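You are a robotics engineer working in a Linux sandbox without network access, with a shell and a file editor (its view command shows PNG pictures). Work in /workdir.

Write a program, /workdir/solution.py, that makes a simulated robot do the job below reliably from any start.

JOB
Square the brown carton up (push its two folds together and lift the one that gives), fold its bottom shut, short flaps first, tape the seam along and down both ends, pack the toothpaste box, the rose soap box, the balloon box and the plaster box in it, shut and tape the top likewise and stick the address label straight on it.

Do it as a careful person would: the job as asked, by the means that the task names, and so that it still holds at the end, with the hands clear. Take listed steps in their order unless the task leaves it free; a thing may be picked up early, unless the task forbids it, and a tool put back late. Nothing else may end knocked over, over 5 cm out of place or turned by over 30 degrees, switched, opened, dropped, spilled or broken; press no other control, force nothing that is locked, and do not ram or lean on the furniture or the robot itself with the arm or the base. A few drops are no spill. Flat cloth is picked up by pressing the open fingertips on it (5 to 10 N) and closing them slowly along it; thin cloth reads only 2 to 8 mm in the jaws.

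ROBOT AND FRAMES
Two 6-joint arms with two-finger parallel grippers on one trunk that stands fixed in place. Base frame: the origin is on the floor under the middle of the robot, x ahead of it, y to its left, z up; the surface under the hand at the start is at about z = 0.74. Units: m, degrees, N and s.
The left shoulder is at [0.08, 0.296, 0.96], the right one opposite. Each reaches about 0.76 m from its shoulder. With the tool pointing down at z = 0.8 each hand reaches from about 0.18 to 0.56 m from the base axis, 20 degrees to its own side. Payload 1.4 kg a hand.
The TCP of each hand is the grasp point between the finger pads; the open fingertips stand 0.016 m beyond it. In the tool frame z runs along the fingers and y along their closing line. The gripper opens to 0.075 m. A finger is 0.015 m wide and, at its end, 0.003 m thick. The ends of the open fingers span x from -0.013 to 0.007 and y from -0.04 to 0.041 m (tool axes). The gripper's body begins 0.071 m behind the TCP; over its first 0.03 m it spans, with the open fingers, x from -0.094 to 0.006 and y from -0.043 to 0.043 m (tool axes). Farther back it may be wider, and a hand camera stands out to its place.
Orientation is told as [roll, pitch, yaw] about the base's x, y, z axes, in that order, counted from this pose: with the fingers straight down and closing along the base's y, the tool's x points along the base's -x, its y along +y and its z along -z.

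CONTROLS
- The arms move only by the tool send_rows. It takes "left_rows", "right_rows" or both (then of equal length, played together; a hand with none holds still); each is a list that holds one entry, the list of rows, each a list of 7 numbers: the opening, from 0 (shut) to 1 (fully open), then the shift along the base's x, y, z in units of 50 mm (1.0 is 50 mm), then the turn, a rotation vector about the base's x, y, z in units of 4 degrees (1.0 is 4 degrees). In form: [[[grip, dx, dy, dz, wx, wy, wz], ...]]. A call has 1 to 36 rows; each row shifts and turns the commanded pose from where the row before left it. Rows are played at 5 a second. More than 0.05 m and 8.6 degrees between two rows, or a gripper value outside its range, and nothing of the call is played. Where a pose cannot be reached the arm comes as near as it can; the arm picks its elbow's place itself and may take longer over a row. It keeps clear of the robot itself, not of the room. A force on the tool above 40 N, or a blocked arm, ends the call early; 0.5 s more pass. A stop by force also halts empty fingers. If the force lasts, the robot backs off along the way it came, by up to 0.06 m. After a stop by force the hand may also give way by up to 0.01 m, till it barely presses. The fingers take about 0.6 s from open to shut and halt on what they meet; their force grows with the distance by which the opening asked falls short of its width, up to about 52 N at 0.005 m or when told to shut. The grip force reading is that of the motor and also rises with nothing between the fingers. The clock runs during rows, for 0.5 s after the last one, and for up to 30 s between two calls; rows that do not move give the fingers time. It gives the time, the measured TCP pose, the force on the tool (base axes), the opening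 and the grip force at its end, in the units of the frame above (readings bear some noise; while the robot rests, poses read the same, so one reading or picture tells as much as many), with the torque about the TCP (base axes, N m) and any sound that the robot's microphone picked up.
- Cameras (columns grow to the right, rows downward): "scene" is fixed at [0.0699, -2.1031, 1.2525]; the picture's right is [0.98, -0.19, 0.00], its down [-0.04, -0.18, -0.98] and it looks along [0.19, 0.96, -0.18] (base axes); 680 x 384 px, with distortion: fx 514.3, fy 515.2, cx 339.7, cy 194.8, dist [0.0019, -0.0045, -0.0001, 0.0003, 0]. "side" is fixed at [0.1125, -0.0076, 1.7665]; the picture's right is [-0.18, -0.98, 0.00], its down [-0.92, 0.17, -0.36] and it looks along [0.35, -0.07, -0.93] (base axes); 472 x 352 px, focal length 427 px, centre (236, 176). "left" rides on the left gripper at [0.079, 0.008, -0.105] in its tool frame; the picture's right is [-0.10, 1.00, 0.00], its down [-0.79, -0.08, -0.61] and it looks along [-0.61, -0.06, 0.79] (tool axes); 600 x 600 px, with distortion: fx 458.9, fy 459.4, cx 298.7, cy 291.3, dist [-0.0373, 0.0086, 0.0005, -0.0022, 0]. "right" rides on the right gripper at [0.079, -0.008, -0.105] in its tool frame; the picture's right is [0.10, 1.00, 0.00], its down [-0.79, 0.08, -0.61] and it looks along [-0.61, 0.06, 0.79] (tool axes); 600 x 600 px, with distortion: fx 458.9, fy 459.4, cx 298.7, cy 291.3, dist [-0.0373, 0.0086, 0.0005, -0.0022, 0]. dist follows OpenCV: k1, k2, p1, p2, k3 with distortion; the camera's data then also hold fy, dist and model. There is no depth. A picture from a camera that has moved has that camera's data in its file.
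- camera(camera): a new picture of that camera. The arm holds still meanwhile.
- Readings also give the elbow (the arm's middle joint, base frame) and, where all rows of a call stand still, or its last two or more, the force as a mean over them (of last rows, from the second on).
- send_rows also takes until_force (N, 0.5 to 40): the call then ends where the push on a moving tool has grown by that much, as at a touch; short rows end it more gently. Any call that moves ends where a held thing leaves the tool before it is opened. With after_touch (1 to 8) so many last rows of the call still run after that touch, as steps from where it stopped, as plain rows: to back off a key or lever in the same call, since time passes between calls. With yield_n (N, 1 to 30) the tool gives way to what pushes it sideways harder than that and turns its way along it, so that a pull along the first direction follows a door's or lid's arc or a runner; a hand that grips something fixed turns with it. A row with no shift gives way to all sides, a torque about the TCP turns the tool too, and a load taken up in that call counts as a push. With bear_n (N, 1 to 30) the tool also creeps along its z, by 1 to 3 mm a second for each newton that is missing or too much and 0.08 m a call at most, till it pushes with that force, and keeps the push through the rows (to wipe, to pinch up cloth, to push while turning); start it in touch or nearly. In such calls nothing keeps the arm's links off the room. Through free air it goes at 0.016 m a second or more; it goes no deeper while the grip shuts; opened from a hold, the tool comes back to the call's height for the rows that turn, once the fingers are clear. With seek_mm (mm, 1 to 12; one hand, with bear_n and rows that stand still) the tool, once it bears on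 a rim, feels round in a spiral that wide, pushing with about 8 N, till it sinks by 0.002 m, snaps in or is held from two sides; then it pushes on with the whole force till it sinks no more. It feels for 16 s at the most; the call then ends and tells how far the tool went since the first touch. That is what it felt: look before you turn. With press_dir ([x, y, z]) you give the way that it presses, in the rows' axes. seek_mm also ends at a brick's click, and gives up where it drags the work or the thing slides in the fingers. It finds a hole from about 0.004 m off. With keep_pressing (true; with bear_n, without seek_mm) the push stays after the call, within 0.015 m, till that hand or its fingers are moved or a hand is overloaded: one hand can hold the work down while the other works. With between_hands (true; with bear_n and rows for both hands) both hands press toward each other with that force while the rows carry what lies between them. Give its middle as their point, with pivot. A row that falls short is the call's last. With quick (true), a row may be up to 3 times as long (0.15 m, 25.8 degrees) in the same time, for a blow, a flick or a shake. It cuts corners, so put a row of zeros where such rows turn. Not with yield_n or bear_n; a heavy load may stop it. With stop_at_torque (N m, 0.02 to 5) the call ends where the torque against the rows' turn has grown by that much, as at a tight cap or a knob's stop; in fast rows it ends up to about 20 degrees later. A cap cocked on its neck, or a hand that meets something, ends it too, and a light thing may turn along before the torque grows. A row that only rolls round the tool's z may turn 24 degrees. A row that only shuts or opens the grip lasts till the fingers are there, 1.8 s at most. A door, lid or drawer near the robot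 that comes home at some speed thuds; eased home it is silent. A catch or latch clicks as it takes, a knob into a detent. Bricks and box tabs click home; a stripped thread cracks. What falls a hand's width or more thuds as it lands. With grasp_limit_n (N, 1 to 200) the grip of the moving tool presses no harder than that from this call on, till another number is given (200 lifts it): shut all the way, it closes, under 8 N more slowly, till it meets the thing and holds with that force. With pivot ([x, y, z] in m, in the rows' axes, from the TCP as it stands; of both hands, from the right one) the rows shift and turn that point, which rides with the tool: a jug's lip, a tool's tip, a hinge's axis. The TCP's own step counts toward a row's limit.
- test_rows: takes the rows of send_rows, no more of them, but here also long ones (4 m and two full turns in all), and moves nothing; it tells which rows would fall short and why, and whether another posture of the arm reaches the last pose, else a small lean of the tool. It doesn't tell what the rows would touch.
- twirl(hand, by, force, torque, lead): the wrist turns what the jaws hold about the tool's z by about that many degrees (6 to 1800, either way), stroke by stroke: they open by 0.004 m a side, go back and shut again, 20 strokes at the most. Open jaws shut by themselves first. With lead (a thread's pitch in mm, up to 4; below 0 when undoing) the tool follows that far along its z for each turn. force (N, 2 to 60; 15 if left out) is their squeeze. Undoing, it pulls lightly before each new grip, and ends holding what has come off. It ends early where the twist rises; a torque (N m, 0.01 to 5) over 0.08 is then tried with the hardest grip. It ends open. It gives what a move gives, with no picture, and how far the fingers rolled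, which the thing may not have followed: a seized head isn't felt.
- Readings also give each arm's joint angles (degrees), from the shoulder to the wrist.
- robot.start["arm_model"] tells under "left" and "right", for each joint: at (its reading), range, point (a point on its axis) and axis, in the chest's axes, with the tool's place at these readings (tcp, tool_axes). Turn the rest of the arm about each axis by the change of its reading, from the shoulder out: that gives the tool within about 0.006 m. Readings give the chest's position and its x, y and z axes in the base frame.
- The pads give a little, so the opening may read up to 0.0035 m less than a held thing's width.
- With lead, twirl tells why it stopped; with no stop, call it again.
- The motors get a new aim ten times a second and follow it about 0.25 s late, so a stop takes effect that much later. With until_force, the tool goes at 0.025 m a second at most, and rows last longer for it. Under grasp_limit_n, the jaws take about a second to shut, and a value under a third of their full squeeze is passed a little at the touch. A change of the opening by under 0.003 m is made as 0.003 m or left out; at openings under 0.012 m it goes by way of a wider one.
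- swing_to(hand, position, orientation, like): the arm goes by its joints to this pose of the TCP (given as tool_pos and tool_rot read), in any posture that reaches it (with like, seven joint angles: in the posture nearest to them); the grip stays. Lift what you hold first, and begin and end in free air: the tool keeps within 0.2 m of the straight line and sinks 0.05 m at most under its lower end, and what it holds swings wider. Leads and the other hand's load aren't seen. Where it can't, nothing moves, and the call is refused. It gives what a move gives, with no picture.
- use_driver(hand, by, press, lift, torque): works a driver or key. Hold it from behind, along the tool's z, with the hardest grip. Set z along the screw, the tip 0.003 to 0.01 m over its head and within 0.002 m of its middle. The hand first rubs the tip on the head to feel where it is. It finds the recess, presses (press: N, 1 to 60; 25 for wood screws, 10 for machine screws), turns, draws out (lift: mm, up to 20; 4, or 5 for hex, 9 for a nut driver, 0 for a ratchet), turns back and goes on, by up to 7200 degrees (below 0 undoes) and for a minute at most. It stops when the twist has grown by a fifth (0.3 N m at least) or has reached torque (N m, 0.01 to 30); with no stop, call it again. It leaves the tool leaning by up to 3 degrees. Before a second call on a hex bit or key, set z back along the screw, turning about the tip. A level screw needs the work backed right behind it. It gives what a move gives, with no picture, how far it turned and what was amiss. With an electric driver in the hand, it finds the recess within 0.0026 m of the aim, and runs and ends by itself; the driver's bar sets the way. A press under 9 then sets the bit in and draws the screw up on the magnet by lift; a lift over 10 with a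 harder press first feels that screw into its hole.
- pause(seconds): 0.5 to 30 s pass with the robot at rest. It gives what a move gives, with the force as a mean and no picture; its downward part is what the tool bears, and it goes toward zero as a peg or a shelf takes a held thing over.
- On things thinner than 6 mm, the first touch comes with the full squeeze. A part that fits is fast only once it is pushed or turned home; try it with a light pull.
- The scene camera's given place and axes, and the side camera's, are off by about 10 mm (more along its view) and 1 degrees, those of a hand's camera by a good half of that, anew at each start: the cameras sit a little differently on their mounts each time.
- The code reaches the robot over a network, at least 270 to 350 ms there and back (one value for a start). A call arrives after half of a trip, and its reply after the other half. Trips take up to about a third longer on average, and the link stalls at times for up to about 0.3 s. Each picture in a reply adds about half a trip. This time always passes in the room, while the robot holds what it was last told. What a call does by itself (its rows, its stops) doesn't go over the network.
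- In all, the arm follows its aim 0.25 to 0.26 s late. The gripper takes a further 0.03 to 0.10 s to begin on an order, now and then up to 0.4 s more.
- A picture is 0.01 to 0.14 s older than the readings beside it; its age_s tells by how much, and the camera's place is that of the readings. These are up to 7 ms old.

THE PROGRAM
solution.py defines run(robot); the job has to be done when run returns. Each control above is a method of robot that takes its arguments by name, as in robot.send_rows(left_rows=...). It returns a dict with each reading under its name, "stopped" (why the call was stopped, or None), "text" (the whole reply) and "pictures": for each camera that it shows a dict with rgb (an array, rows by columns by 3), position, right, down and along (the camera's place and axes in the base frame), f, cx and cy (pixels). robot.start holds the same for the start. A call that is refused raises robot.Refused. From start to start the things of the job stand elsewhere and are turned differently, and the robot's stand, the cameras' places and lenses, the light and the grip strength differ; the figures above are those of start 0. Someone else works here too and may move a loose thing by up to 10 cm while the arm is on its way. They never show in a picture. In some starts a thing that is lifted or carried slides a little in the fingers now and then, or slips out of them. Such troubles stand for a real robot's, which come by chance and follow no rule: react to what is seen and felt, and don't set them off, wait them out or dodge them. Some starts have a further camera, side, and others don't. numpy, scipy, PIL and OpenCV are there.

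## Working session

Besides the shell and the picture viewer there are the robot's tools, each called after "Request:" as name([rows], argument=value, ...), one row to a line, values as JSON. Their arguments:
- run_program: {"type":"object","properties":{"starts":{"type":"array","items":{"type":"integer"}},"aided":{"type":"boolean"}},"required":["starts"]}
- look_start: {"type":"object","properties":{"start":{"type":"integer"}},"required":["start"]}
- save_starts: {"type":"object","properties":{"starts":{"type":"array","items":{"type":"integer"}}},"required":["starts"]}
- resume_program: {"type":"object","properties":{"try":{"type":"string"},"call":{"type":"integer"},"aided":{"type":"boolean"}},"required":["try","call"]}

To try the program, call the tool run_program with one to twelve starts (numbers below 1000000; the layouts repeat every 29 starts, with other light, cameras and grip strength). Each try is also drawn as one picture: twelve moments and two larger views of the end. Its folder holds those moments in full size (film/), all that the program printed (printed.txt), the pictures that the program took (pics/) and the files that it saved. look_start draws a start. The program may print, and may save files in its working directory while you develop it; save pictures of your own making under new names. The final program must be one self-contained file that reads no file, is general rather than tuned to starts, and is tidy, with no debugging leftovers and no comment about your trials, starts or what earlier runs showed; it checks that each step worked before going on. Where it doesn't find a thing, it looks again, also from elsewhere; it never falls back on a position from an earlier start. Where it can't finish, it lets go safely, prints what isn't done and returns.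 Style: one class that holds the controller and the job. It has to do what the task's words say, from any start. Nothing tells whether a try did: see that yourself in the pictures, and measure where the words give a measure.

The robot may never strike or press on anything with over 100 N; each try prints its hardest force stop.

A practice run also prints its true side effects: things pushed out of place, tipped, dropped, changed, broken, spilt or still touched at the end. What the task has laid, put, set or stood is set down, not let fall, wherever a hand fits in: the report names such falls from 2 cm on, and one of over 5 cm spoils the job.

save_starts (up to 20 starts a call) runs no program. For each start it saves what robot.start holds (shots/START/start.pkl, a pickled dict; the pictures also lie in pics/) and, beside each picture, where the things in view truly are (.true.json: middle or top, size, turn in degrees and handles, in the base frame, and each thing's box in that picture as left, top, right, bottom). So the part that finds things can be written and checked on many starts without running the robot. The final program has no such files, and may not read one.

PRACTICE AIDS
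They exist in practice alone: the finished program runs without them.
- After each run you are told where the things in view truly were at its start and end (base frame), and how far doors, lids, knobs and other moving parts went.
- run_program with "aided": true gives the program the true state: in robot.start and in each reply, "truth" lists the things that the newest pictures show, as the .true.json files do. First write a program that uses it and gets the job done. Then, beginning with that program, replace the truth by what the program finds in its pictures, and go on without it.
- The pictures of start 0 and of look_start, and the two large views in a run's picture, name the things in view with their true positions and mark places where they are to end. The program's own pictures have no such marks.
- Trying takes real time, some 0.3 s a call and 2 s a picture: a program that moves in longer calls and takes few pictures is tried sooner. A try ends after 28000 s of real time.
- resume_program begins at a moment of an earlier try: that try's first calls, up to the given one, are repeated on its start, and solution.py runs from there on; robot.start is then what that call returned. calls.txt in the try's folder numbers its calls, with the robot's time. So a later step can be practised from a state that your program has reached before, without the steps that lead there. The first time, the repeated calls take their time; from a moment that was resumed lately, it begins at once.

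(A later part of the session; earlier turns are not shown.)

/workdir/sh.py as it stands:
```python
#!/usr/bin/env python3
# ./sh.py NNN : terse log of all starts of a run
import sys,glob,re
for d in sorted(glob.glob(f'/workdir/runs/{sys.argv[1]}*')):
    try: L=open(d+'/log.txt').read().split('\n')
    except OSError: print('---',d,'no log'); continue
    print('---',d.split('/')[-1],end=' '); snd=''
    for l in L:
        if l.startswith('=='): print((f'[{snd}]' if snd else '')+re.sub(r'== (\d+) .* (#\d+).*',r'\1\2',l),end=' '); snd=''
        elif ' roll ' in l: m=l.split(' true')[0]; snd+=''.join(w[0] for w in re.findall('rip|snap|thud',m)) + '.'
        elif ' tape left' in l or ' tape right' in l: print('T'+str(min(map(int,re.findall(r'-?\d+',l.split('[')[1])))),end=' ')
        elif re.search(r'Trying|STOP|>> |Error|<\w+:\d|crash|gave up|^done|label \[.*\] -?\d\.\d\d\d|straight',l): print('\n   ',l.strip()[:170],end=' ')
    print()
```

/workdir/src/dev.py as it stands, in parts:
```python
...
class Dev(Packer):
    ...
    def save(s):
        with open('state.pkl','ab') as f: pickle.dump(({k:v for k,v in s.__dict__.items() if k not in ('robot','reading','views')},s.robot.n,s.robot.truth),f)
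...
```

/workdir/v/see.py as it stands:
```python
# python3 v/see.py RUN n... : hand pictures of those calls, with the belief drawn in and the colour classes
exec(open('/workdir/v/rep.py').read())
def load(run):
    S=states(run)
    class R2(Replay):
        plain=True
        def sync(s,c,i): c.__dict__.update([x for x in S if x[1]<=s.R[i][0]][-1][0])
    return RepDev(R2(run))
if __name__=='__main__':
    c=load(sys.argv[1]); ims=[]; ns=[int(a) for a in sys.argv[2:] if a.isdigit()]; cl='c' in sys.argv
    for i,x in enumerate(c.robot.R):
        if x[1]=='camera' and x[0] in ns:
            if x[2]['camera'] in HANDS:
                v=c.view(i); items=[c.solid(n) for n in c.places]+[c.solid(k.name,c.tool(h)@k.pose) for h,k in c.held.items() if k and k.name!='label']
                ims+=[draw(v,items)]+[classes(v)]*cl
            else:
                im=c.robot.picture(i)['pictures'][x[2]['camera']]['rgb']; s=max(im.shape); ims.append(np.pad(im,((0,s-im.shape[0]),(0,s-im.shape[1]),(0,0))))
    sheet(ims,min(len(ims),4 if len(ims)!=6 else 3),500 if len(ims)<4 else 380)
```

Request:
run_program(starts=[1,4,7,8,10,12,13,14], aided=true)

```text
start 1: the program ran to its end; ended at 1388 s after 597 calls; force stops 0; side effects: none; picture: runs/087_start1/film.png
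truly, at the start (base frame, m): brown carton middle [0.516, 0.106, 0.742], turned -81.0 degrees; toothpaste box middle [0.383, 0.313, 0.756], turned 67.0 degrees; brown carton inside top [0.472, 0.099, 0.828], turned -81.0 degrees; rose soap box middle [0.494, 0.371, 0.755], turned 114.0 degrees; balloon box middle [0.538, 0.529, 0.758], turned -38.0 degrees; plaster box middle [0.38, -0.24, 0.753], turned -81.0 degrees; address label middle [0.617, 0.338, 0.815], turned -95.0 degrees; brown carton back bottom flap middle [0.449, -0.076, 0.752], turned to 0.0 degrees (shut 90.0, open 0.0); brown carton front bottom flap middle [0.423, 0.092, 0.742], turned to 0.0 degrees (shut 90.0, open 0.0); brown carton right bottom flap middle [0.458, -0.111, 0.745], turned to -0.0 degrees (shut 90.0, open 0.0); brown carton left bottom flap middle [0.422, 0.127, 0.749], turned to 0.0 degrees (shut 90.0, open 0.0); brown carton back wall middle [0.542, -0.062, 0.752], turned to 178.0 degrees (shut 90.0, open 0.0); brown carton right wall middle [0.547, -0.097, 0.745], turned to 2.0 degrees (shut 90.0, open 0.0); brown carton left wall middle [0.511, 0.14, 0.749], turned to 2.0 degrees (shut 90.0, open 0.0); brown carton back top flap middle [0.634, -0.048, 0.752], turned to 0.0 degrees (shut 90.0, open 0.0); brown carton right top flap middle [0.636, -0.083, 0.745], turned to -0.0 degrees (shut 90.0, open 0.0)
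truly, at the end (base frame, m): brown carton middle [0.536, -0.098, 0.792], turned -82.0 degrees; address label middle [0.411, -0.11, 0.846], turned -172.0 degrees; brown carton right top flap middle [0.462, -0.186, 0.839], turned to 90.0 degrees (shut 90.0, open 0.0); brown carton right wall middle [0.467, -0.229, 0.792], turned to 91.1 degrees (shut 90.0, open 0.0); brown carton back top flap middle [0.407, -0.113, 0.843], turned to 90.3 degrees (shut 90.0, open 0.0); brown carton back wall middle [0.364, -0.119, 0.792], turned to 88.9 degrees (shut 90.0, open 0.0); blue tape gun middle [0.571, -0.328, 0.769], turned 6.0 degrees; brown carton front top flap middle [0.494, -0.104, 0.843], turned to 90.2 degrees (shut 90.0, open 0.0); label feeder middle [0.643, 0.336, 0.777], turned -95.0 degrees
truly, parts that move: brown carton back bottom flap turns from 90 (shut) to 0 (open) degrees: 0 at the start, -6.1 to 90.3 on the way, 90 at the end; brown carton front bottom flap turns from 90 (shut) to 0 (open) degrees: 0 at the start, -1.2 to 90.3 on the way, 90 at the end; brown carton right bottom flap turns from 90 (shut) to 0 (open) degrees: -0 at the start, -0.1 to 130.8 on the way, 89.7 at the end; brown carton left bottom flap turns from 90 (shut) to 0 (open) degrees: 0 at the start, 0 to 130.3 on the way, 89.7 at the end; brown carton back wall turns from 90 (shut) to 0 (open) degrees: 178 at the start, 45 to 178 on the way, 88.9 at the end; brown carton right wall turns from 90 (shut) to 0 (open) degrees: 2 at the start, 2 to 135 on the way, 91.1 at the end; brown carton left wall turns from 90 (shut) to 0 (open) degrees: 2 at the start, 2 to 135 on the way, 91.1 at the end; brown carton back top flap turns from 90 (shut) to 0 (open) degrees: 0 at the start, -3.3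 to 90.3 on the way, 90.3 at the end
done

start 4: the program ran to its end; ended at 1398 s after 593 calls; force stops 0; side effects: none; picture: runs/087_start4/film.png
truly, at the start (base frame, m): brown carton middle [0.394, 0.038, 0.742], turned -64.0 degrees; toothpaste box middle [0.337, 0.421, 0.756], turned -96.0 degrees; brown carton inside top [0.354, 0.019, 0.828], turned -64.0 degrees; rose soap box middle [0.345, 0.218, 0.755], turned 1.0 degrees; balloon box middle [0.452, 0.486, 0.758], turned 155.0 degrees; plaster box middle [0.321, -0.291, 0.753], turned -101.0 degrees; address label middle [0.483, 0.313, 0.815], turned -83.0 degrees; brown carton left bottom flap middle [0.298, 0.03, 0.749], turned to 0.0 degrees (shut 90.0, open 0.0); brown carton front bottom flap middle [0.31, -0.003, 0.742], turned to 0.0 degrees (shut 90.0, open 0.0); brown carton left wall middle [0.378, 0.07, 0.749], turned to 2.0 degrees (shut 90.0, open 0.0); brown carton back bottom flap middle [0.385, -0.156, 0.752], turned to 0.0 degrees (shut 90.0, open 0.0); brown carton right bottom flap middle [0.404, -0.185, 0.745], turned to -0.0 degrees (shut 90.0, open 0.0); brown carton back wall middle [0.469, -0.114, 0.752], turned to 178.0 degrees (shut 90.0, open 0.0); brown carton left top flap middle [0.459, 0.11, 0.749], turned to 0.0 degrees (shut 90.0, open 0.0); brown carton front top flap middle [0.478, 0.08, 0.742], turned to 0.0 degrees (shut 90.0, open 0.0); brown carton back top flap middle [0.553, -0.072, 0.752], turned to 0.0 degrees (shut 90.0, open 0.0)
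truly, at the end (base frame, m): brown carton middle [0.547, -0.038, 0.792], turned -84.0 degrees; address label middle [0.421, -0.05, 0.845], turned -174.0 degrees; label feeder middle [0.509, 0.316, 0.777], turned -83.0 degrees; blue tape gun middle [0.516, -0.281, 0.769], turned 8.0 degrees; brown carton right top flap middle [0.468, -0.122, 0.839], turned to 90.0 degrees (shut 90.0, open 0.0); brown carton right wall middle [0.471, -0.166, 0.792], turned to 91.1 degrees (shut 90.0, open 0.0); brown carton back top flap middle [0.416, -0.047, 0.843], turned to 90.2 degrees (shut 90.0, open 0.0)
truly, parts that move: brown carton left bottom flap turns from 90 (shut) to 0 (open) degrees: 0 at the start, 0 to 130.1 on the way, 89.7 at the end; brown carton front bottom flap turns from 90 (shut) to 0 (open) degrees: 0 at the start, -0.1 to 90.3 on the way, 90 at the end; brown carton left wall turns from 90 (shut) to 0 (open) degrees: 2 at the start, 2 to 135 on the way, 91.1 at the end; brown carton back bottom flap turns from 90 (shut) to 0 (open) degrees: 0 at the start, -6.9 to 90.3 on the way, 90 at the end; brown carton right bottom flap turns from 90 (shut) to 0 (open) degrees: -0 at the start, -0.1 to 132.1 on the way, 89.7 at the end; brown carton back wall turns from 90 (shut) to 0 (open) degrees: 178 at the start, 45 to 178 on the way, 88.9 at the end; brown carton left top flap turns from 90 (shut) to 0 (open) degrees: 0 at the start, 0 to 127 on the way, 90 at the end; brown carton front top flap turns from 90 (shut) to 0 (open) degrees: 0 at the start, -1.4 to 90.3 on the way, 90.2 at the end
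done

start 7: the program ran to its end; ended at 1136 s after 473 calls; force stops 0; side effects: none; picture: runs/087_start7/film.png
truly, at the start (base frame, m): toothpaste box middle [0.356, 0.324, 0.756], turned -120.0 degrees; brown carton inside top [0.458, 0.107, 0.828], turned -113.0 degrees; rose soap box middle [0.399, 0.479, 0.755], turned 108.0 degrees; balloon box middle [0.55, 0.483, 0.758], turned -98.0 degrees; plaster box middle [0.33, -0.27, 0.753], turned -87.0 degrees; address label middle [0.465, 0.331, 0.815], turned -98.0 degrees; brown carton back bottom flap middle [0.345, -0.029, 0.752], turned to 0.0 degrees (shut 90.0, open 0.0); brown carton right bottom flap middle [0.335, -0.063, 0.745], turned to -0.0 degrees (shut 90.0, open 0.0); brown carton back wall middle [0.432, -0.066, 0.752], turned to 178.0 degrees (shut 90.0, open 0.0); brown carton right wall middle [0.418, -0.099, 0.745], turned to 2.0 degrees (shut 90.0, open 0.0); brown carton front bottom flap middle [0.412, 0.127, 0.742], turned to 0.0 degrees (shut 90.0, open 0.0); brown carton left bottom flap middle [0.43, 0.158, 0.749], turned to 0.0 degrees (shut 90.0, open 0.0); brown carton back top flap middle [0.518, -0.103, 0.752], turned to 0.0 degrees (shut 90.0, open 0.0); brown carton right top flap middle [0.5, -0.134, 0.745], turned to -0.0 degrees (shut 90.0, open 0.0); brown carton left wall middle [0.512, 0.122, 0.749], turned to 2.0 degrees (shut 90.0, open 0.0); brown carton front top flap middle [0.585, 0.053, 0.742], turned to 0.0 degrees (shut 90.0, open 0.0)
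truly, at the end (base frame, m): brown carton middle [0.499, -0.039, 0.792], turned -91.0 degrees; toothpaste box middle [0.446, -0.046, 0.763], turned -94.0 degrees; brown carton inside top [0.412, -0.038, 0.748], turned -91.0 degrees; rose soap box middle [0.398, 0.477, 0.755], turned 108.0 degrees; balloon box middle [0.55, 0.483, 0.758], turned -98.0 degrees; plaster box middle [0.307, -0.376, 0.753], turned 119.0 degrees; address label middle [0.465, 0.331, 0.815], turned -98.0 degrees; blue tape gun middle [0.37, -0.546, 0.769], turned 40.0 degrees; brown carton right top flap middle [0.411, -0.159, 0.882], turned to 1.3 degrees (shut 90.0, open 0.0); label feeder middle [0.491, 0.327, 0.777], turned -98.0 degrees; brown carton right wall middle [0.41, -0.16, 0.792], turned to 90.2 degrees (shut 90.0, open 0.0); brown carton left top flap middle [0.413, 0.083, 0.882], turned to 1.5 degrees (shut 90.0, open 0.0); brown carton back top flap middle [0.329, -0.037, 0.886], turned to 5.3 degrees (shut 90.0, open 0.0); brown carton left wall middle [0.413, 0.084, 0.792], turned to 90.2 degrees (shut 90.0, open 0.0); brown carton right bottom flap middle [0.411, -0.117, 0.746], turned to 89.9 degrees (shut 90.0, open 0.0)
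truly, parts that move: brown carton back bottom flap turns from 90 (shut) to 0 (open) degrees: 0 at the start, -5.8 to 90.3 on the way, 90.2 at the end; brown carton right bottom flap turns from 90 (shut) to 0 (open) degrees: -0 at the start, -0.1 to 130.7 on the way, 89.9 at the end; brown carton back wall turns from 90 (shut) to 0 (open) degrees: 178 at the start, 45 to 178 on the way, 89.8 at the end; brown carton right wall turns from 90 (shut) to 0 (open) degrees: 2 at the start, 2 to 135 on the way, 90.2 at the end; brown carton front bottom flap turns from 90 (shut) to 0 (open) degrees: 0 at the start, -1 to 90.3 on the way, 90.2 at the end; brown carton left bottom flap turns from 90 (shut) to 0 (open) degrees: 0 at the start, 0 to 128.9 on the way, 89.9 at the end; brown carton back top flap turns from 90 (shut) to 0 (open) degrees: 0 at the start, -8.9 to 8.5 on the way, 5.3 at the end; brown carton right top flap turns from 90 (shut) to 0 (open) degrees: -0 at the start, -0 to 2.3 on the way, 1.3 at the end
gave up: pack the rose soap box

start 8: the program ran to its end; ended at 1520 s after 654 calls; force stops 0; side effects: none; picture: runs/087_start8/film.png
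truly, at the start (base frame, m): brown carton middle [0.444, 0.017, 0.742], turned -82.0 degrees; toothpaste box middle [0.446, 0.279, 0.756], turned -99.0 degrees; brown carton inside top [0.4, 0.011, 0.828], turned -82.0 degrees; rose soap box middle [0.543, 0.25, 0.755], turned -103.0 degrees; balloon box middle [0.565, 0.457, 0.758], turned -58.0 degrees; plaster box middle [0.425, -0.32, 0.753], turned -87.0 degrees; address label middle [0.648, 0.271, 0.815], turned -83.0 degrees; brown carton left bottom flap middle [0.35, 0.039, 0.749], turned to 0.0 degrees (shut 90.0, open 0.0); brown carton left wall middle [0.439, 0.052, 0.749], turned to 2.0 degrees (shut 90.0, open 0.0); brown carton front bottom flap middle [0.351, 0.004, 0.742], turned to 0.0 degrees (shut 90.0, open 0.0); brown carton left top flap middle [0.528, 0.065, 0.749], turned to 0.0 degrees (shut 90.0, open 0.0); brown carton right bottom flap middle [0.384, -0.198, 0.745], turned to -0.0 degrees (shut 90.0, open 0.0); brown carton front top flap middle [0.537, 0.031, 0.742], turned to 0.0 degrees (shut 90.0, open 0.0); brown carton back bottom flap middle [0.375, -0.164, 0.752], turned to 0.0 degrees (shut 90.0, open 0.0); blue tape gun middle [0.55, -0.422, 0.769], turned 10.0 degrees; brown carton right wall middle [0.473, -0.186, 0.745], turned to 2.0 degrees (shut 90.0, open 0.0)
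truly, at the end (base frame, m): address label middle [0.427, -0.116, 0.845], turned -171.0 degrees; brown carton right top flap middle [0.472, -0.19, 0.839], turned to 90.0 degrees (shut 90.0, open 0.0); brown carton right wall middle [0.477, -0.232, 0.792], turned to 91.0 degrees (shut 90.0, open 0.0); brown carton back top flap middle [0.417, -0.116, 0.843], turned to 90.3 degrees (shut 90.0, open 0.0); blue tape gun middle [0.554, -0.42, 0.769], turned 10.0 degrees; brown carton back wall middle [0.374, -0.122, 0.792], turned to 89.0 degrees (shut 90.0, open 0.0); brown carton front top flap middle [0.504, -0.107, 0.843], turned to 90.1 degrees (shut 90.0, open 0.0)
truly, parts that move: brown carton left bottom flap turns from 90 (shut) to 0 (open) degrees: 0 at the start, 0 to 128.8 on the way, 89.7 at the end; brown carton left wall turns from 90 (shut) to 0 (open) degrees: 2 at the start, 2 to 135 on the way, 91 at the end; brown carton front bottom flap turns from 90 (shut) to 0 (open) degrees: 0 at the start, -1.5 to 90.3 on the way, 90 at the end; brown carton left top flap turns from 90 (shut) to 0 (open) degrees: 0 at the start, 0 to 131.3 on the way, 90 at the end; brown carton right bottom flap turns from 90 (shut) to 0 (open) degrees: -0 at the start, -0.2 to 132.5 on the way, 89.7 at the end; brown carton front top flap turns from 90 (shut) to 0 (open) degrees: 0 at the start, -1.4 to 90.2 on the way, 90.1 at the end; brown carton back bottom flap turns from 90 (shut) to 0 (open) degrees: 0 at the start, -7.2 to 90.3 on the way, 90 at the end; brown carton right wall turns from 90 (shut) to 0 (open) degrees: 2 at the start, 2 to 135 on the way, 91 at the end
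done

start 10: the program ran to its end; ended at 1213 s after 506 calls; force stops 0; side effects: none; picture: runs/087_start10/film.png
truly, at the start (base frame, m): brown carton middle [0.483, 0.148, 0.742], turned -85.0 degrees; toothpaste box middle [0.41, 0.369, 0.756], turned 103.0 degrees; brown carton inside top [0.438, 0.144, 0.828], turned -85.0 degrees; rose soap box middle [0.519, 0.344, 0.755], turned -51.0 degrees; balloon box middle [0.436, 0.506, 0.758], turned -56.0 degrees; plaster box middle [0.471, -0.193, 0.753], turned -78.0 degrees; address label middle [0.651, 0.356, 0.815], turned -95.0 degrees; brown carton back bottom flap middle [0.404, -0.029, 0.752], turned to 0.0 degrees (shut 90.0, open 0.0); brown carton left bottom flap middle [0.39, 0.175, 0.749], turned to 0.0 degrees (shut 90.0, open 0.0); brown carton right bottom flap middle [0.411, -0.064, 0.745], turned to -0.0 degrees (shut 90.0, open 0.0); brown carton front bottom flap middle [0.389, 0.14, 0.742], turned to 0.0 degrees (shut 90.0, open 0.0); brown carton left wall middle [0.48, 0.183, 0.749], turned to 2.0 degrees (shut 90.0, open 0.0); brown carton back wall middle [0.497, -0.021, 0.752], turned to 178.0 degrees (shut 90.0, open 0.0); brown carton right wall middle [0.5, -0.056, 0.745], turned to 2.0 degrees (shut 90.0, open 0.0); brown carton left top flap middle [0.569, 0.191, 0.749], turned to 0.0 degrees (shut 90.0, open 0.0); brown carton front top flap middle [0.576, 0.156, 0.742], turned to 0.0 degrees (shut 90.0, open 0.0)
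truly, at the end (base frame, m): brown carton middle [0.489, -0.039, 0.792], turned -91.0 degrees; toothpaste box middle [0.411, 0.356, 0.756], turned 101.0 degrees; brown carton inside top [0.402, -0.037, 0.748], turned -91.0 degrees; rose soap box middle [0.519, 0.344, 0.755], turned -51.0 degrees; balloon box middle [0.436, 0.506, 0.758], turned -56.0 degrees; plaster box middle [0.424, -0.31, 0.753], turned 30.0 degrees; address label middle [0.651, 0.356, 0.815], turned -95.0 degrees; blue tape gun middle [0.352, -0.484, 0.769], turned 40.0 degrees; brown carton right top flap middle [0.399, -0.156, 0.882], turned to 1.3 degrees (shut 90.0, open 0.0); brown carton left top flap middle [0.404, 0.086, 0.882], turned to 1.5 degrees (shut 90.0, open 0.0); brown carton right wall middle [0.399, -0.157, 0.792], turned to 91.3 degrees (shut 90.0, open 0.0); brown carton left wall middle [0.404, 0.087, 0.792], turned to 91.3 degrees (shut 90.0, open 0.0); brown carton back top flap middle [0.319, -0.031, 0.886], turned to 5.6 degrees (shut 90.0, open 0.0); label feeder middle [0.677, 0.354, 0.777], turned -95.0 degrees
truly, parts that move: brown carton back bottom flap turns from 90 (shut) to 0 (open) degrees: 0 at the start, -6.9 to 90.3 on the way, 90.2 at the end; brown carton left bottom flap turns from 90 (shut) to 0 (open) degrees: 0 at the start, 0 to 127.8 on the way, 89.9 at the end; brown carton right bottom flap turns from 90 (shut) to 0 (open) degrees: -0 at the start, -0.1 to 128.9 on the way, 89.9 at the end; brown carton front bottom flap turns from 90 (shut) to 0 (open) degrees: 0 at the start, 0 to 90.3 on the way, 90.2 at the end; brown carton left wall turns from 90 (shut) to 0 (open) degrees: 2 at the start, 2 to 135 on the way, 91.3 at the end; brown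 carton back wall turns from 90 (shut) to 0 (open) degrees: 178 at the start, 45 to 178 on the way, 88.7 at the end; brown carton right wall turns from 90 (shut) to 0 (open) degrees: 2 at the start, 2 to 135 on the way, 91.3 at the end; brown carton left top flap turns from 90 (shut) to 0 (open) degrees: 0 at the start, -2.3 to 2 on the way, 1.5 at the end
gave up: pack the toothpaste box

start 12: the program ran to its end; ended at 1462 s after 621 calls; force stops 0; side effects: none; picture: runs/087_start12/film.png
truly, at the start (base frame, m): brown carton middle [0.482, 0.014, 0.742], turned -73.0 degrees; toothpaste box middle [0.404, 0.384, 0.756], turned -63.0 degrees; brown carton inside top [0.439, 0.001, 0.828], turned -73.0 degrees; rose soap box middle [0.416, 0.255, 0.755], turned -99.0 degrees; balloon box middle [0.322, 0.194, 0.758], turned -31.0 degrees; plaster box middle [0.38, -0.291, 0.753], turned -79.0 degrees; address label middle [0.586, 0.28, 0.815], turned -104.0 degrees; brown carton front bottom flap middle [0.392, -0.013, 0.742], turned to 0.0 degrees (shut 90.0, open 0.0); brown carton left bottom flap middle [0.386, 0.022, 0.749], turned to 0.0 degrees (shut 90.0, open 0.0); brown carton back bottom flap middle [0.442, -0.175, 0.752], turned to 0.0 degrees (shut 90.0, open 0.0); brown carton right bottom flap middle [0.456, -0.208, 0.745], turned to -0.0 degrees (shut 90.0, open 0.0); brown carton left wall middle [0.472, 0.048, 0.749], turned to 2.0 degrees (shut 90.0, open 0.0); brown carton back wall middle [0.532, -0.148, 0.752], turned to 178.0 degrees (shut 90.0, open 0.0); brown carton left top flap middle [0.558, 0.074, 0.749], turned to 0.0 degrees (shut 90.0, open 0.0); label feeder middle [0.612, 0.273, 0.777],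 turned -104.0 degrees; brown carton front top flap middle [0.572, 0.042, 0.742], turned to 0.0 degrees (shut 90.0, open 0.0)
truly, at the end (base frame, m): brown carton middle [0.541, -0.103, 0.792], turned -81.0 degrees; address label middle [0.417, -0.121, 0.845], turned -172.0 degrees; brown carton right top flap middle [0.468, -0.193, 0.839], turned to 90.0 degrees (shut 90.0, open 0.0); blue tape gun middle [0.483, -0.35, 0.769], turned 14.0 degrees; brown carton right wall middle [0.474, -0.236, 0.792], turned to 91.0 degrees (shut 90.0, open 0.0); brown carton back top flap middle [0.412, -0.12, 0.843], turned to 90.3 degrees (shut 90.0, open 0.0); brown carton back wall middle [0.369, -0.127, 0.792], turned to 89.0 degrees (shut 90.0, open 0.0); brown carton front top flap middle [0.498, -0.11, 0.843], turned to 90.0 degrees (shut 90.0, open 0.0); label feeder middle [0.612, 0.273, 0.777], turned -104.0 degrees
truly, parts that move: brown carton front bottom flap turns from 90 (shut) to 0 (open) degrees: 0 at the start, -0.9 to 90.3 on the way, 90 at the end; brown carton left bottom flap turns from 90 (shut) to 0 (open) degrees: 0 at the start, 0 to 128.4 on the way, 89.7 at the end; brown carton back bottom flap turns from 90 (shut) to 0 (open) degrees: 0 at the start, -7.5 to 90 on the way, 90 at the end; brown carton right bottom flap turns from 90 (shut) to 0 (open) degrees: -0 at the start, -0.1 to 129.1 on the way, 89.7 at the end; brown carton left wall turns from 90 (shut) to 0 (open) degrees: 2 at the start, 2 to 135 on the way, 91 at the end; brown carton back wall turns from 90 (shut) to 0 (open) degrees: 178 at the start, 45 to 178 on the way, 89 at the end; brown carton left top flap turns from 90 (shut) to 0 (open) degrees: 0 at the start, 0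 to 129.5 on the way, 90 at the end; brown carton front top flap turns from 90 (shut) to 0 (open) degrees: 0 at the start, -1.3 to 90 on the way, 90 at the end
done

start 13: the program ran to its end; ended at 1344 s after 557 calls; force stops 0; side effects: none; picture: runs/087_start13/film.png
truly, at the start (base frame, m): brown carton middle [0.42, -0.024, 0.742], turned -73.0 degrees; toothpaste box middle [0.369, 0.267, 0.756], turned 5.0 degrees; brown carton inside top [0.378, -0.037, 0.828], turned -73.0 degrees; rose soap box middle [0.38, 0.18, 0.755], turned -104.0 degrees; balloon box middle [0.411, 0.372, 0.758], turned 79.0 degrees; plaster box middle [0.323, -0.38, 0.753], turned -73.0 degrees; address label middle [0.605, 0.196, 0.815], turned -119.0 degrees; brown carton left bottom flap middle [0.324, -0.017, 0.749], turned to 0.0 degrees (shut 90.0, open 0.0); brown carton front bottom flap middle [0.331, -0.052, 0.742], turned to 0.0 degrees (shut 90.0, open 0.0); brown carton left wall middle [0.41, 0.01, 0.749], turned to 2.0 degrees (shut 90.0, open 0.0); brown carton back bottom flap middle [0.381, -0.214, 0.752], turned to 0.0 degrees (shut 90.0, open 0.0); brown carton right bottom flap middle [0.395, -0.246, 0.745], turned to -0.0 degrees (shut 90.0, open 0.0); brown carton back wall middle [0.471, -0.186, 0.752], turned to 178.0 degrees (shut 90.0, open 0.0); brown carton left top flap middle [0.496, 0.036, 0.749], turned to 0.0 degrees (shut 90.0, open 0.0); brown carton front top flap middle [0.51, 0.004, 0.742], turned to 0.0 degrees (shut 90.0, open 0.0); brown carton right wall middle [0.481, -0.22, 0.745], turned to 2.0 degrees (shut 90.0, open 0.0)
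truly, at the end (base frame, m): brown carton middle [0.541, -0.109, 0.792], turned -87.0 degrees; address label middle [0.412, -0.117, 0.845], turned -178.0 degrees; brown carton right top flap middle [0.459, -0.191, 0.839], turned to 90.0 degrees (shut 90.0, open 0.0); brown carton right wall middle [0.461, -0.234, 0.792], turned to 91.2 degrees (shut 90.0, open 0.0); blue tape gun middle [0.547, -0.39, 0.769], turned 5.0 degrees; brown carton back top flap middle [0.41, -0.113, 0.843], turned to 90.3 degrees (shut 90.0, open 0.0); brown carton back wall middle [0.367, -0.115, 0.792], turned to 88.8 degrees (shut 90.0, open 0.0); brown carton front top flap middle [0.498, -0.112, 0.843], turned to 90.2 degrees (shut 90.0, open 0.0)
truly, parts that move: brown carton left bottom flap turns from 90 (shut) to 0 (open) degrees: 0 at the start, 0 to 129.4 on the way, 89.7 at the end; brown carton front bottom flap turns from 90 (shut) to 0 (open) degrees: 0 at the start, 0 to 90.3 on the way, 90 at the end; brown carton left wall turns from 90 (shut) to 0 (open) degrees: 2 at the start, 2 to 135 on the way, 91.2 at the end; brown carton back bottom flap turns from 90 (shut) to 0 (open) degrees: 0 at the start, -7 to 90.3 on the way, 90 at the end; brown carton right bottom flap turns from 90 (shut) to 0 (open) degrees: -0 at the start, -0.1 to 132.9 on the way, 89.7 at the end; brown carton back wall turns from 90 (shut) to 0 (open) degrees: 178 at the start, 45 to 178 on the way, 88.8 at the end; brown carton left top flap turns from 90 (shut) to 0 (open) degrees: 0 at the start, 0 to 127 on the way, 90 at the end; brown carton front top flap turns from 90 (shut) to 0 (open) degrees: 0 at the start, 0 to 90.3 on the way, 90.2 at the end
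done

start 14: the program ran to its end; ended at 1347 s after 574 calls; force stops 0; side effects: none; picture: runs/087_start14/film.png
truly, at the start (base frame, m): brown carton middle [0.445, 0.116, 0.742], turned -95.0 degrees; toothpaste box middle [0.283, 0.354, 0.756], turned -90.0 degrees; brown carton inside top [0.401, 0.12, 0.828], turned -95.0 degrees; rose soap box middle [0.363, 0.302, 0.755], turned -176.0 degrees; balloon box middle [0.361, 0.451, 0.758], turned 78.0 degrees; plaster box middle [0.328, -0.231, 0.753], turned -86.0 degrees; address label middle [0.49, 0.421, 0.815], turned -97.0 degrees; brown carton back bottom flap middle [0.336, -0.044, 0.752], turned to 0.0 degrees (shut 90.0, open 0.0); brown carton right bottom flap middle [0.336, -0.08, 0.745], turned to -0.0 degrees (shut 90.0, open 0.0); brown carton back wall middle [0.429, -0.053, 0.752], turned to 178.0 degrees (shut 90.0, open 0.0); brown carton front bottom flap middle [0.352, 0.125, 0.742], turned to 0.0 degrees (shut 90.0, open 0.0); brown carton right wall middle [0.426, -0.088, 0.745], turned to 2.0 degrees (shut 90.0, open 0.0); brown carton left bottom flap middle [0.359, 0.159, 0.749], turned to 0.0 degrees (shut 90.0, open 0.0); brown carton left wall middle [0.449, 0.151, 0.749], turned to 2.0 degrees (shut 90.0, open 0.0); brown carton back top flap middle [0.523, -0.062, 0.752], turned to 0.0 degrees (shut 90.0, open 0.0); label feeder middle [0.516, 0.419, 0.777], turned -97.0 degrees
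truly, at the end (base frame, m): brown carton middle [0.543, -0.037, 0.792], turned -85.0 degrees; address label middle [0.423, -0.045, 0.845], turned -173.0 degrees; label feeder middle [0.516, 0.418, 0.777], turned -96.0 degrees; blue tape gun middle [0.466, -0.273, 0.769], turned 1.0 degrees; brown carton right top flap middle [0.464, -0.121, 0.839], turned to 90.0 degrees (shut 90.0, open 0.0); brown carton right wall middle [0.466, -0.164, 0.792], turned to 91.0 degrees (shut 90.0, open 0.0); brown carton back top flap middle [0.413, -0.044, 0.843], turned to 90.2 degrees (shut 90.0, open 0.0)
truly, parts that move: brown carton back bottom flap turns from 90 (shut) to 0 (open) degrees: 0 at the start, -7.2 to 90.3 on the way, 90 at the end; brown carton right bottom flap turns from 90 (shut) to 0 (open) degrees: -0 at the start, -0.1 to 133.7 on the way, 89.7 at the end; brown carton back wall turns from 90 (shut) to 0 (open) degrees: 178 at the start, 45 to 178 on the way, 89 at the end; brown carton front bottom flap turns from 90 (shut) to 0 (open) degrees: 0 at the start, -0.5 to 90.3 on the way, 90 at the end; brown carton right wall turns from 90 (shut) to 0 (open) degrees: 2 at the start, 2 to 135 on the way, 91 at the end; brown carton left bottom flap turns from 90 (shut) to 0 (open) degrees: 0 at the start, 0 to 131.3 on the way, 89.7 at the end; brown carton left wall turns from 90 (shut) to 0 (open) degrees: 2 at the start, 2 to 135 on the way, 91 at the end; brown carton back top flap turns from 90 (shut) to 0 (open) degrees: 0 at the start, -5.8 to 90.3 on the way, 90.2 at the end
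done
```

```bash
cd /workdir && ./sh.py 087 | cut -c1-190
```

```text
--- 087_start1 0#0 1#28 2#56 3#107 4#121 5#166 T118 T35 [.r.r...r..r.rr.rr.rr.r....r.r.r..s.]6#249 7#273 8#293 9#326 10#346 11#368 12#413 
    STOP #427 stopped in row 15 (right hand): the held thing left the tool; the commanded pose is now the measured one 
    Trying to tape the top: stopped in row 15 (right hand): the held thing left the tool; the commanded pose is now the measured one. 
    play:532<play:1789<travel:622<lay_strip:1485<tape_seam:1549 #427 T29 T60 [.r.r.r..r..rr.rr.rr.rr.r....r.r.rsr..s.]13#552 
    #581 label [-2  2] -0.3217584471448059 64 14#581 15#596 
    done 
--- 087_start10 0#0 1#28 2#57 3#107 4#121 5#166 
    >> #232 left hand out of reach, approached as far as the arm can: row 11 (row 11: the arm would meet the other arm; short by 0.007 m and 2.0 degrees) 
    Trying to tape the bottom: an arm cannot get there. 
    play:532<play:1789<move:552<lay_strip:1509<tape_seam:1549 #232 
    >> #239 left hand out of reach, approached as far as the arm can: row 4 (row 4: the arm would meet the other arm; short by 0.027 m and 4.0 degrees) 
    Trying to get the hands clear: an arm cannot get there. 
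    play:532<play:1789<move:552<lay_strip:1509<tape_seam:1549 #239 
    >> #244 left hand out of reach, approached as far as the arm can: row 2 (row 2: the arm would meet the other arm; short by 0.012 m and 0.0 degrees) 
    Trying to back the left hand off: an arm cannot get there. T10 T4 T81 T38 [.r.rr...r..rr.rr.rr.rr.r...r.r...r..rr.rr.rr.rr.r....r.r.r..s.]6#354 7#378 
    Trying to pack the toothpaste box: the carton has been moved. 
    confirm:863<put:987<pack:1629<<lambda>:1742<guarded:1839 #405 
    Trying to pack the toothpaste box: the carton has been moved. 
    confirm:863<put:987<pack:1629<<lambda>:1742<guarded:1839 #434 
    Trying to pack the toothpaste box: the carton has been moved. 
    confirm:863<put:987<pack:1629<<lambda>:1742<guarded:1839 #463 
    Trying to pack the toothpaste box: the carton has been moved. 
    confirm:863<put:987<pack:1629<<lambda>:1742<guarded:1839 #492 
    gave up: pack the toothpaste box 
--- 087_start12 0#0 1#28 2#81 3#131 4#145 5#190 T83 T65 [.r.r..r.r..rr.rr.r.rr.....r.r.r..s.]6#273 7#297 8#330 9#351 10#371 
    Trying to pack the plaster box: the carton has been moved. 
    confirm:863<put:987<pack:1629<<lambda>:1742<guarded:1839 #385 
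    Trying to pack the plaster box: the carton has been moved. 
    confirm:863<put:987<pack:1629<<lambda>:1742<guarded:1839 #413 11#448 12#493 T91 T65 [.r.r..r.r..rr.rr.rr.rr.r....r.r.rsr..s.]13#576 
    #605 label [0 0] -0.9799961637887526 64 14#605 15#620 
    done 
--- 087_start13 0#0 1#28 2#69 3#120 4#133 5#178 T80 T15 T91 [.r.rr...r..rr.rr.rr.rr.r....r.r.r..s.]6#264 7#288 8#321 9#342 10#363 11#384 12#429 T70 T35 [.r.r..r.r..rr.rr.rr.rr.r....r.r.rsr..
    #541 label [-4 -4] -0.7089830720358594 64 14#541 15#556 
    done 
--- 087_start14 0#0 1#38 2#66 3#116 4#130 5#175 T82 T103 [.r.r.r..r..rr.rr.r.rr.....r.r.r..s.]6#259 7#283 8#316 9#336 10#357 11#387 12#432 T104 T89 [.r.r..r.r..rr.rr.r.rr.r....r.r.rsr..s.]13
    #558 label [1 1] 1.505693046391836 62 14#558 15#573 
    done 
--- 087_start4 0#0 1#28 2#71 3#122 4#136 5#181 T119 T65 [.r.rr...r..rr.rr.rr.rr.r....r.r.r..s.]6#264 7#288 8#321 9#342 
    STOP #353 stopped in row 4 (left hand): the held thing left the tool; the commanded pose is now the measured one 
    Trying to pack the balloon box: stopped in row 4 (left hand): the held thing left the tool; the commanded pose is now the measured one. 
    play:532<play:1789<move:552<go:555<take:965 #353 10#385 11#407 12#452 T32 T67 [.r.r.r..r..rr.rr.rr.rr.r....r.r.rsr..s.]13#535 
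    #577 label [-2 -2] 0.9590832168408046 64 14#577 15#592 
    done 
--- 087_start7 0#0 1#28 2#58 3#108 4#122 
    Trying to fold the bottom shut: the flaps do not shut. 
    fold_flaps:1417<guarded:1839<<lambda>:1847 #167 5#196 T112 T39 [.r.r..r.r..rr.rr.r.rr.r....r.r.r..s.]6#297 7#321 8#353 
    Trying to pack the rose soap box: the carton has been moved. 
    confirm:863<put:987<pack:1629<<lambda>:1742<guarded:1839 #368 
    Trying to pack the rose soap box: the carton has been moved. 
    confirm:863<put:987<pack:1629<<lambda>:1742<guarded:1839 #398 
    Trying to pack the rose soap box: the carton has been moved. 
    confirm:863<put:987<pack:1629<<lambda>:1742<guarded:1839 #428 
    Trying to pack the rose soap box: the carton has been moved. 
    confirm:863<put:987<pack:1629<<lambda>:1742<guarded:1839 #458 
    gave up: pack the rose soap box 
--- 087_start8 0#0 1#28 2#69 3#119 4#132 5#177 T87 T77 [.r.r..r.r..rr.rr.rr.rr.r....r.r.r..s.]6#261 7#285 8#317 9#357 10#377 11#399 12#444 T3 T7 T91 T95 [.r.r..r.r..rr.rr.rr.r.r........s..r.
    #638 label [ 3 -1] 0.8537698245148146 64 14#638 15#653 
    done 
```

```bash
cd /workdir && cat src/p7.py
```

```text
    # ---------------------------------------------------------------- turning over and packing

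    @staticmethod
    def at_ends(T, height, angle, tilt=0, off=0.0):
        """The hands on the short walls of the carton, over T and turned over by an angle: the left is the crank, the right the pivot."""
        K = raised(T, height) @ turn(X, tilt) @ turn(Y, angle)
        crank, pivot = K @ tip_at((0, 0.1235 + off, -0.018), -Y, x=X) @ turn(Z, -10), apply(K, (0, -0.1235 - off, -0.018))
        return {'left': turn(T[:3, 0], 7 - tilt, apply(crank, TIP * Z) + 0.03 * Z) @ crank,
                'right': tip_at(pivot, T[:3, :3] @ (cos(10) * level(50) - sin(10) * Z), x=-T[:3, 0])}

    def landing_hands(self, T):
        return {h: [self.at_ends(T, height, 180, off=off)[h] for height, off in ((0.0525, 0), (0.0525, 0.02), (0.2, 0.05))] for h in HANDS}

    def turn_over(self):
        """Lifts the carton between both hands, turns it about its long axis and sets it down on its taped bottom."""
        start = self.see_carton()
        way = [(start, 0.136, 0, 0), (start, 0.156, 0, 0)]
        way += [(blend(start, self.landing, a / 180), np.interp(a, (0, 30, 90, 150, 180), (0.175, 0.2, 0.195, 0.16, 0.12)), a, 7)
                for a in range(0, 181, 15)]
        way += [(self.landing, 0.0775, 180, 0), (self.landing, 0.0525, 180, 0)]

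        def goals(stages, push=0, off=0.0):
            return {h: [(self.pushing(h, np.eye(4), self.at_ends(*stage, off)[h], push * (Z / 30 - HANDS[h] * stage[0][:3, 1])), 0.9 * (h == 'left'))
                        for stage in stages] for h in HANDS}
        self.bring(**{h: goal for h, (goal,) in goals([(start, 0.2, 0, 0)], off=0.04).items()})
        self.confirm('carton', *HANDS)
        self.move(**goals(way[:1], off=0.025))
        self.move(**goals(way[:1]), speed=0.006)
        self.move(**goals(way[:1], 15), speed=0.006)
        self.note('at', 'squeeze', 'inside')
        if abs((self.fingertip('left') - self.fingertip('right')) @ start[:3, 1] - 0.247) > 0.015:
            raise RuntimeError('the carton is not between the hands')
        self.move(**goals(way[1:3], 15), speed=0.01, spin=5)
        self.move(**goals(way[3:-2], 15), speed=0.015, spin=6)
        self.move(**goals(way[-2:-1], 15), speed=0.01)
        self.move(**goals(way[-1:], 15), speed=0.004)
        self.note('at', 'down', 'inside')
        self.places['carton'], self.carton.shear = self.landing, self.carton.shear * -1
        self.carton.upper, self.carton.lower = np.zeros(4), np.full(4, 90.0)
        self.move(**goals(way[-1:]), speed=0.008)
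        self.move(**goals(way[-1:], off=0.02), speed=0.008)
        self.move(**goals([(self.landing, 0.2, 180, 0)], off=0.05))
        self.see_carton()

    def seat(self, name, h, H):
        """The best way to set a box, held like this, in its place in the carton: how easy it is, and the box's pose."""
        (x, y), (long, wide, high), K = SEATS[name], self.forms[name], self.carton_frame()
        walls, options = self.solid('carton'), []
        z = max([0] + [self.forms[other][2] + 0.001 for other in self.packed if name == 'balloon box'])
        for way, roll, nod in grid((90, -90), (0, 7, 14), (0, -10, 10, -20, 20)):
            middle = (x, y, z - 0.044 + (high + wide * sin(roll) + long * abs(sin(nod))) / 2)
            T = K @ pose(middle) @ turn(Y, -roll * np.sign(x)) @ turn(Z, way) @ turn(Y, nod) @ pose(-high / 2 * Z)
            if self.margin(h, T @ H, raised(T @ H, 0.12)) > 0:
                ease = self.ease(h, [T @ H, raised(T @ H, 0.04)], walls, (wide + 0.01) / JAW)
                options.append((min(ease, 0.01) - 0.0002 * abs(nod) - 0.0001 * roll, T))
        return max(options, key=lambda option: option[0], default=(-1, None))

    def packing_grip(self, name):
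        """How well the best grip suits both a box where it lies and its place in the carton, and that grip."""
        picks = [(self.pick_ease(name, grip), grip) for grip in self.grips(name)]
        rated = [(min(ease + 0.004, self.seat(name, *grip[:2])[0]), grip) for ease, grip in picks if ease > -0.02]
        return max(rated, key=lambda entry: entry[0], default=(-1, picks[0][1]))

    def pack(self, name):
        if name not in self.packed:
            self.shift(self.packing)
            if self.packing_grip(name)[0] < -0.003:
                if (np.abs(self.over_top(self.places[name][:3, 3])[:2]) < (0.085, 0.12)).all():
                    self.packed[name] = self.places.pop(name)
                    return
                self.stow(name, sorted(self.grips(name)[:60], key=lambda grip: -self.seat(name, *grip[:2])[0])[:6])
            h = self.take(name, lambda: self.packing_grip(name)[1])
            self.gauge(h, self.snap(h), self.parts(name, np.eye(4)))
            T = self.seat(name, h, inverse(self.held[h].pose))[1]
            if T is None:
                raise RuntimeError(f'the {name} has turned in the fingers')
            self.put(h, T, TABLE + 0.205 - T[2, 3], 'carton')
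            self.packed[name] = self.places.pop(name)
        inside = np.array([block(self.carton_frame(), (0.16, 0.23, 0.09))])
        views = []
        for h in HANDS:
            views.append(self.look(h, spots(self.solid(name, self.packed[name]), 0.03), views, (70, 90)))
            if (views[-1].masks[BOXES[name][0]] & covered(views[-1], inside)).sum() > 300:
                return
        self.places[name] = on_table(*self.packed.pop(name)[:2, 3], 0)
        self.fallen.add(name)
        raise RuntimeError(f'the {name} is not in the carton')
```

```bash
cd /workdir && grep -h -B3 "has been moved" runs/087_start10/log.txt | head -4 | cut -c1-170; grep -h -B3 "has been moved" runs/087_start7/log.txt | head -4| cut -c1-170; grep -h -B3 "has been moved" runs/087_start12/log.txt | head -4| cut -c1-170; grep -h "confirm carton" runs/087_start*/log.txt | awk '{printf "%s/%d ", $4,$5}'; python3 v/see.py 087_start10 405 c; cp tmp/m.png tmp/a.png; python3 v/see.py 087_start7 368 c; cp tmp/m.png tmp/b.png; python3 -c "
from PIL import Image
a=Image.open('tmp/a.png');b=Image.open('tmp/b.png');c=Image.new('RGB',(a.width*2,a.height));c.paste(a,(0,0));c.paste(b,(a.width,0));c.resize((1600,400)).save('tmp/m.png')"
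```

```text
   #402 gauge [-1  1  3] [-0.2 -0.4  0.3] sd [0.6 0.2 0.6] [1.3 0.7 0.3] 30
   #405 carton [413 -30] 0 err [11  5]1.4 sd 20.0 0.5 n 20 ev 0.95
   #405 confirm carton 0.90 0.0 [7 0] 0.4
Trying to pack the toothpaste box: the carton has been moved.
   #365 gauge [ 0 -1 -1] [ 0.  -0.1  0.1] sd [0.2 0.2 0.3] [0.7 0.5 0.4] 38
   #368 carton [398 -31] -0 err [-13   7]0.6 sd 20.0 10.0 n 0 ev 0.06
   #368 confirm carton 0.06 0.0 [0 0] 0.0
Trying to pack the rose soap box: the carton has been moved.
   #383 gauge [-3 -1  2] [ 0.1 -0.6 -0.2] sd [0.5 0.2 1. ] [0.9 0.8 0.4] 35
   #385 carton [406 -42] 2 err [ 6 -9]0.9 sd 1.7 0.5 n 36 ev 1.00
   #385 confirm carton 1.00 36.0 [ -1 -12] 0.6
Trying to pack the plaster box: the carton has been moved.
1.00/139 1.00/94 0.99/0 0.99/100 1.00/197 1.00/0 0.97/0 1.00/0 0.99/0 0.99/59 0.99/0 1.00/0 1.00/190 0.99/98 1.00/80 1.00/0 0.99/137 1.00/183 0.98/314 1.00/217 1.00/0 1.00/0 0.90/0 0.89/0 0.84/0 0.88/0 1.00/108 1.00/86 0.98/0 0.99/0 0.99/162 0.99/0 0.99/0 0.96/0 0.98/0 0.97/52 1.00/36 1.00/39 1.00/0 1.00/0 1.00/112 1.00/198 1.00/86 0.99/0 0.99/120 0.99/201 1.00/0 0.99/92 0.98/40 0.99/0 0.98/63 1.00/0 1.00/78 1.00/140 0.99/140 0.99/68 1.00/0 0.97/127 1.00/159 1.00/0 1.00/0 1.00/41 1.00/0 0.99/67 0.99/0 0.99/0 0.99/152 1.00/221 1.00/153 0.99/89 0.98/0 0.99/155 1.00/184 1.00/0 1.00/0 0.99/0 0.99/0 0.99/48 1.00/43 1.00/98 1.00/177 1.00/217 1.00/154 1.00/81 1.00/0 0.96/140 0.98/103 0.99/168 1.00/265 0.96/0 0.95/0 0.92/0 0.06/0 0.06/0 0.08/0 0.08/0 1.00/157 1.00/76 1.00/0 1.00/136 1.00/190 1.00/0 1.00/89 0.97/0 1.00/0 0.99/57 1.00/43 1.00/0 1.00/133 
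```

View /workdir/tmp/m.png

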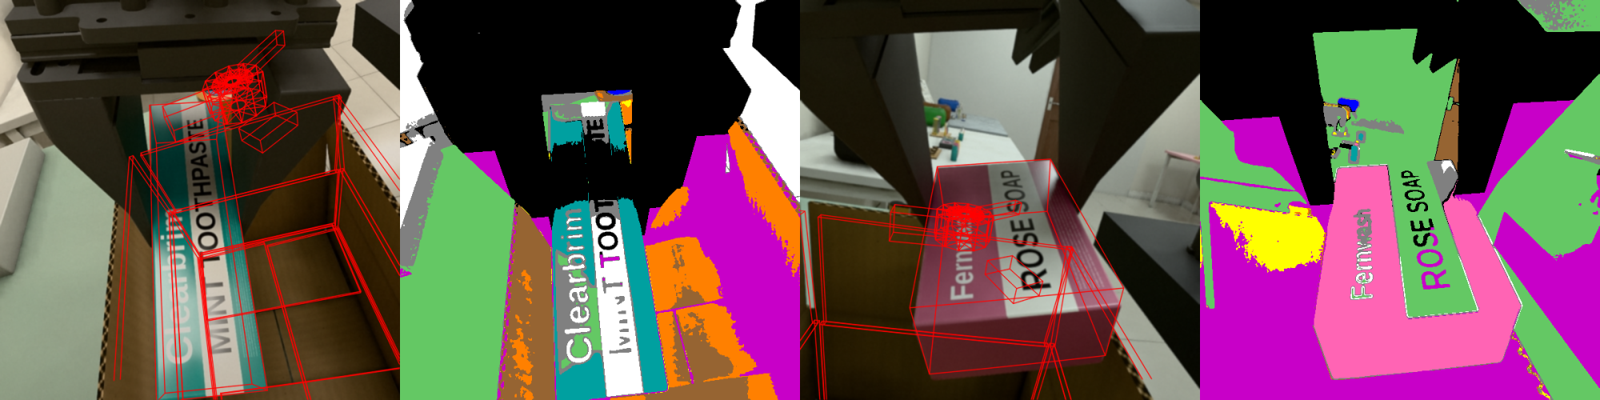

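```bash
cd /workdir && grep -h "cross" runs/087_start*/log.txt | cut -c1-80; python3 tmp/q6.py 087_start10 226 246 | cut -c1-170; sed -n 1505,1511p solution.py | cut -c1-150; cat tmp/q6.py
```

```text
   #179 cross 86 [ 0. 40. 60.  0.] 46
   #426 cross 86 [ 0. 30. 45.  0.] 55
   #478 cross 86 [ 0. 30. 45.  0.] 55
   #193 cross 86 [ 0. 50. 60.  0.] 38
   #284 cross 86 [ 0. 40. 60.  0.] 45
   #203 cross 86 [ 0. 40. 45.  0.] 43
   #506 cross 86 [ 0. 40. 60.  0.] 45
   #191 cross 86 [ 0. 50. 60.  0.] 38
   #442 cross 78 [  0.  30.  45. -20.] 46
   #188 cross 86 [ 0. 50. 60.  0.] 39
   #445 cross 82 [ 0. 30. 45.  0.] 55
   #194 cross 86 [ 0. 40. 45.  0.] 43
   #465 cross 82 [ 0. 30. 45.  0.] 55
   #225 cross 86 [ 0. 50. 60.  0.] 38
   #190 cross 86 [ 0. 40. 45.  0.] 43
   #457 cross 86 [ 0. 30. 45.  0.] 54
   #538 cross 86 [ 0. 30. 45.  0.] 53
226 ['r'] gap 89 (38, 22) [ 204  364 1082] [ 261  239 1030] [-24 -26 115  41  90   0] [ 70  68  57 -34 154 -88] 
228 ['l'] gap 58 (9, 25) [ 191   71 1167] [ 173    1 1092] [ 69  -8  82  79 135 -66] [ 70  68  57 -34 154 -88] 
230 ['l'] gap 41 (38, 26) [ 278   16 1081] [ 185   35 1068] [ 60  21  74  37 124 -10] [ 70  68  57 -34 154 -88] 
231 ['l'] gap 72 (28, 25) [ 250   28 1200] [ 173    1 1092] [ 55  33  71  25 113  21] [ 70  68  57 -34 154 -88] 
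232 ['l'] gap 50 (28, 25) [ 252   25 1170] [ 173    1 1091] [ 55  34  80  17 112  22] [ 70  68  57 -34 154 -88] REF
236 ['l'] gap 50 (28, 25) [ 252   25 1170] [ 173    1 1091] [ 55  34  80  18 111  22] [ 70  68  57 -34 154 -88] 
237 ['l'] gap 42 (38, 24) [ 247  -36 1002] [ 152  -52 1059] [ 56  31  74  42 110  23] [ 70  68  57 -34 154 -88] 
238 ['r'] gap 42 (38, 24) [ 247  -36 1002] [ 153  -52 1059] [ 56  31  74  42 110  23] [ 70  68  56 -34 154 -87] 
239 ['l'] gap 34 (38, 26) [ 264   -1 1082] [ 185   35 1068] [ 54  16  76  38 118  18] [ 70  68  56 -34 154 -87] REF
243 ['l'] gap 34 (38, 26) [ 264   -2 1083] [ 185   35 1068] [ 54  16  76  38 118  18] [ 70  68  56 -34 154 -87] 
244 ['l'] gap 35 (38, 26) [ 264   -2 1083] [ 185   35 1068] [ 54  16  76  38 118  18] [ 70  68  56 -34 154 -87] REF
245 ['r'] gap 33 (38, 26) [ 264   -2 1083] [ 183   27 1090] [ 54  16  76  38 118  18] [ 69  64  56 -29 154 -87] 
246 ['l'] gap 82 (38, 22) [ 207  365 1085] [ 262  238 1064] [-24 -26 114  40  90   0] [ 69  64  55 -29 154 -87] 
        roll((0.145, 0.012, 68), push=Y - 7 * Z)
        roll((0.15, -0.012, pitch))
        self.sight_gun(grid((-0.09, 0, 0.09), (0.05, 0.12, 0.28), (0, 0.07)), slope=(50, 90))
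        self.travel('left', *self.straddle(y, 0.04, 0, *way, 0.038))
        self.move([self.straddle(y, z, push, *way, 0.038) for z, push in ((0.02, 0), (0, 5), (0, 25))], speed=0.012)
        trim[1:] = 0
        for depth in (0.017, 0.023, 0.029):
exec(open('/workdir/v/see.py').read().split("if __name__")[0])
c=load(sys.argv[1]); a,b=map(int,sys.argv[2:4])
for i,(n,m,kw,r) in enumerate(c.robot.R):
    if a<=n<=b and m=='send_rows':
        c.robot.sync(c,i); c.reading=r
        B={h:moved(inverse(c.bases[h]),c.body(h,c.motors(h),c.width(h)/JAW)) for h in HANDS}; L,R=B.values()
        D=length(L[:,None,:3]-R[:,:3])-L[:,3:]-R[:,3]; k=np.unravel_index(D.argmin(),D.shape)
        print(n,[h[0] for h in kw if 'rows' in h],'gap',mm(D.min()),tuple(map(int,k)),mm(L[k[0],:3]),mm(R[k[1],:3]),c.motors('left').round().astype(int),c.motors('right').round().astype(int),'REF' if 'other arm' in r['text'] else '')
```

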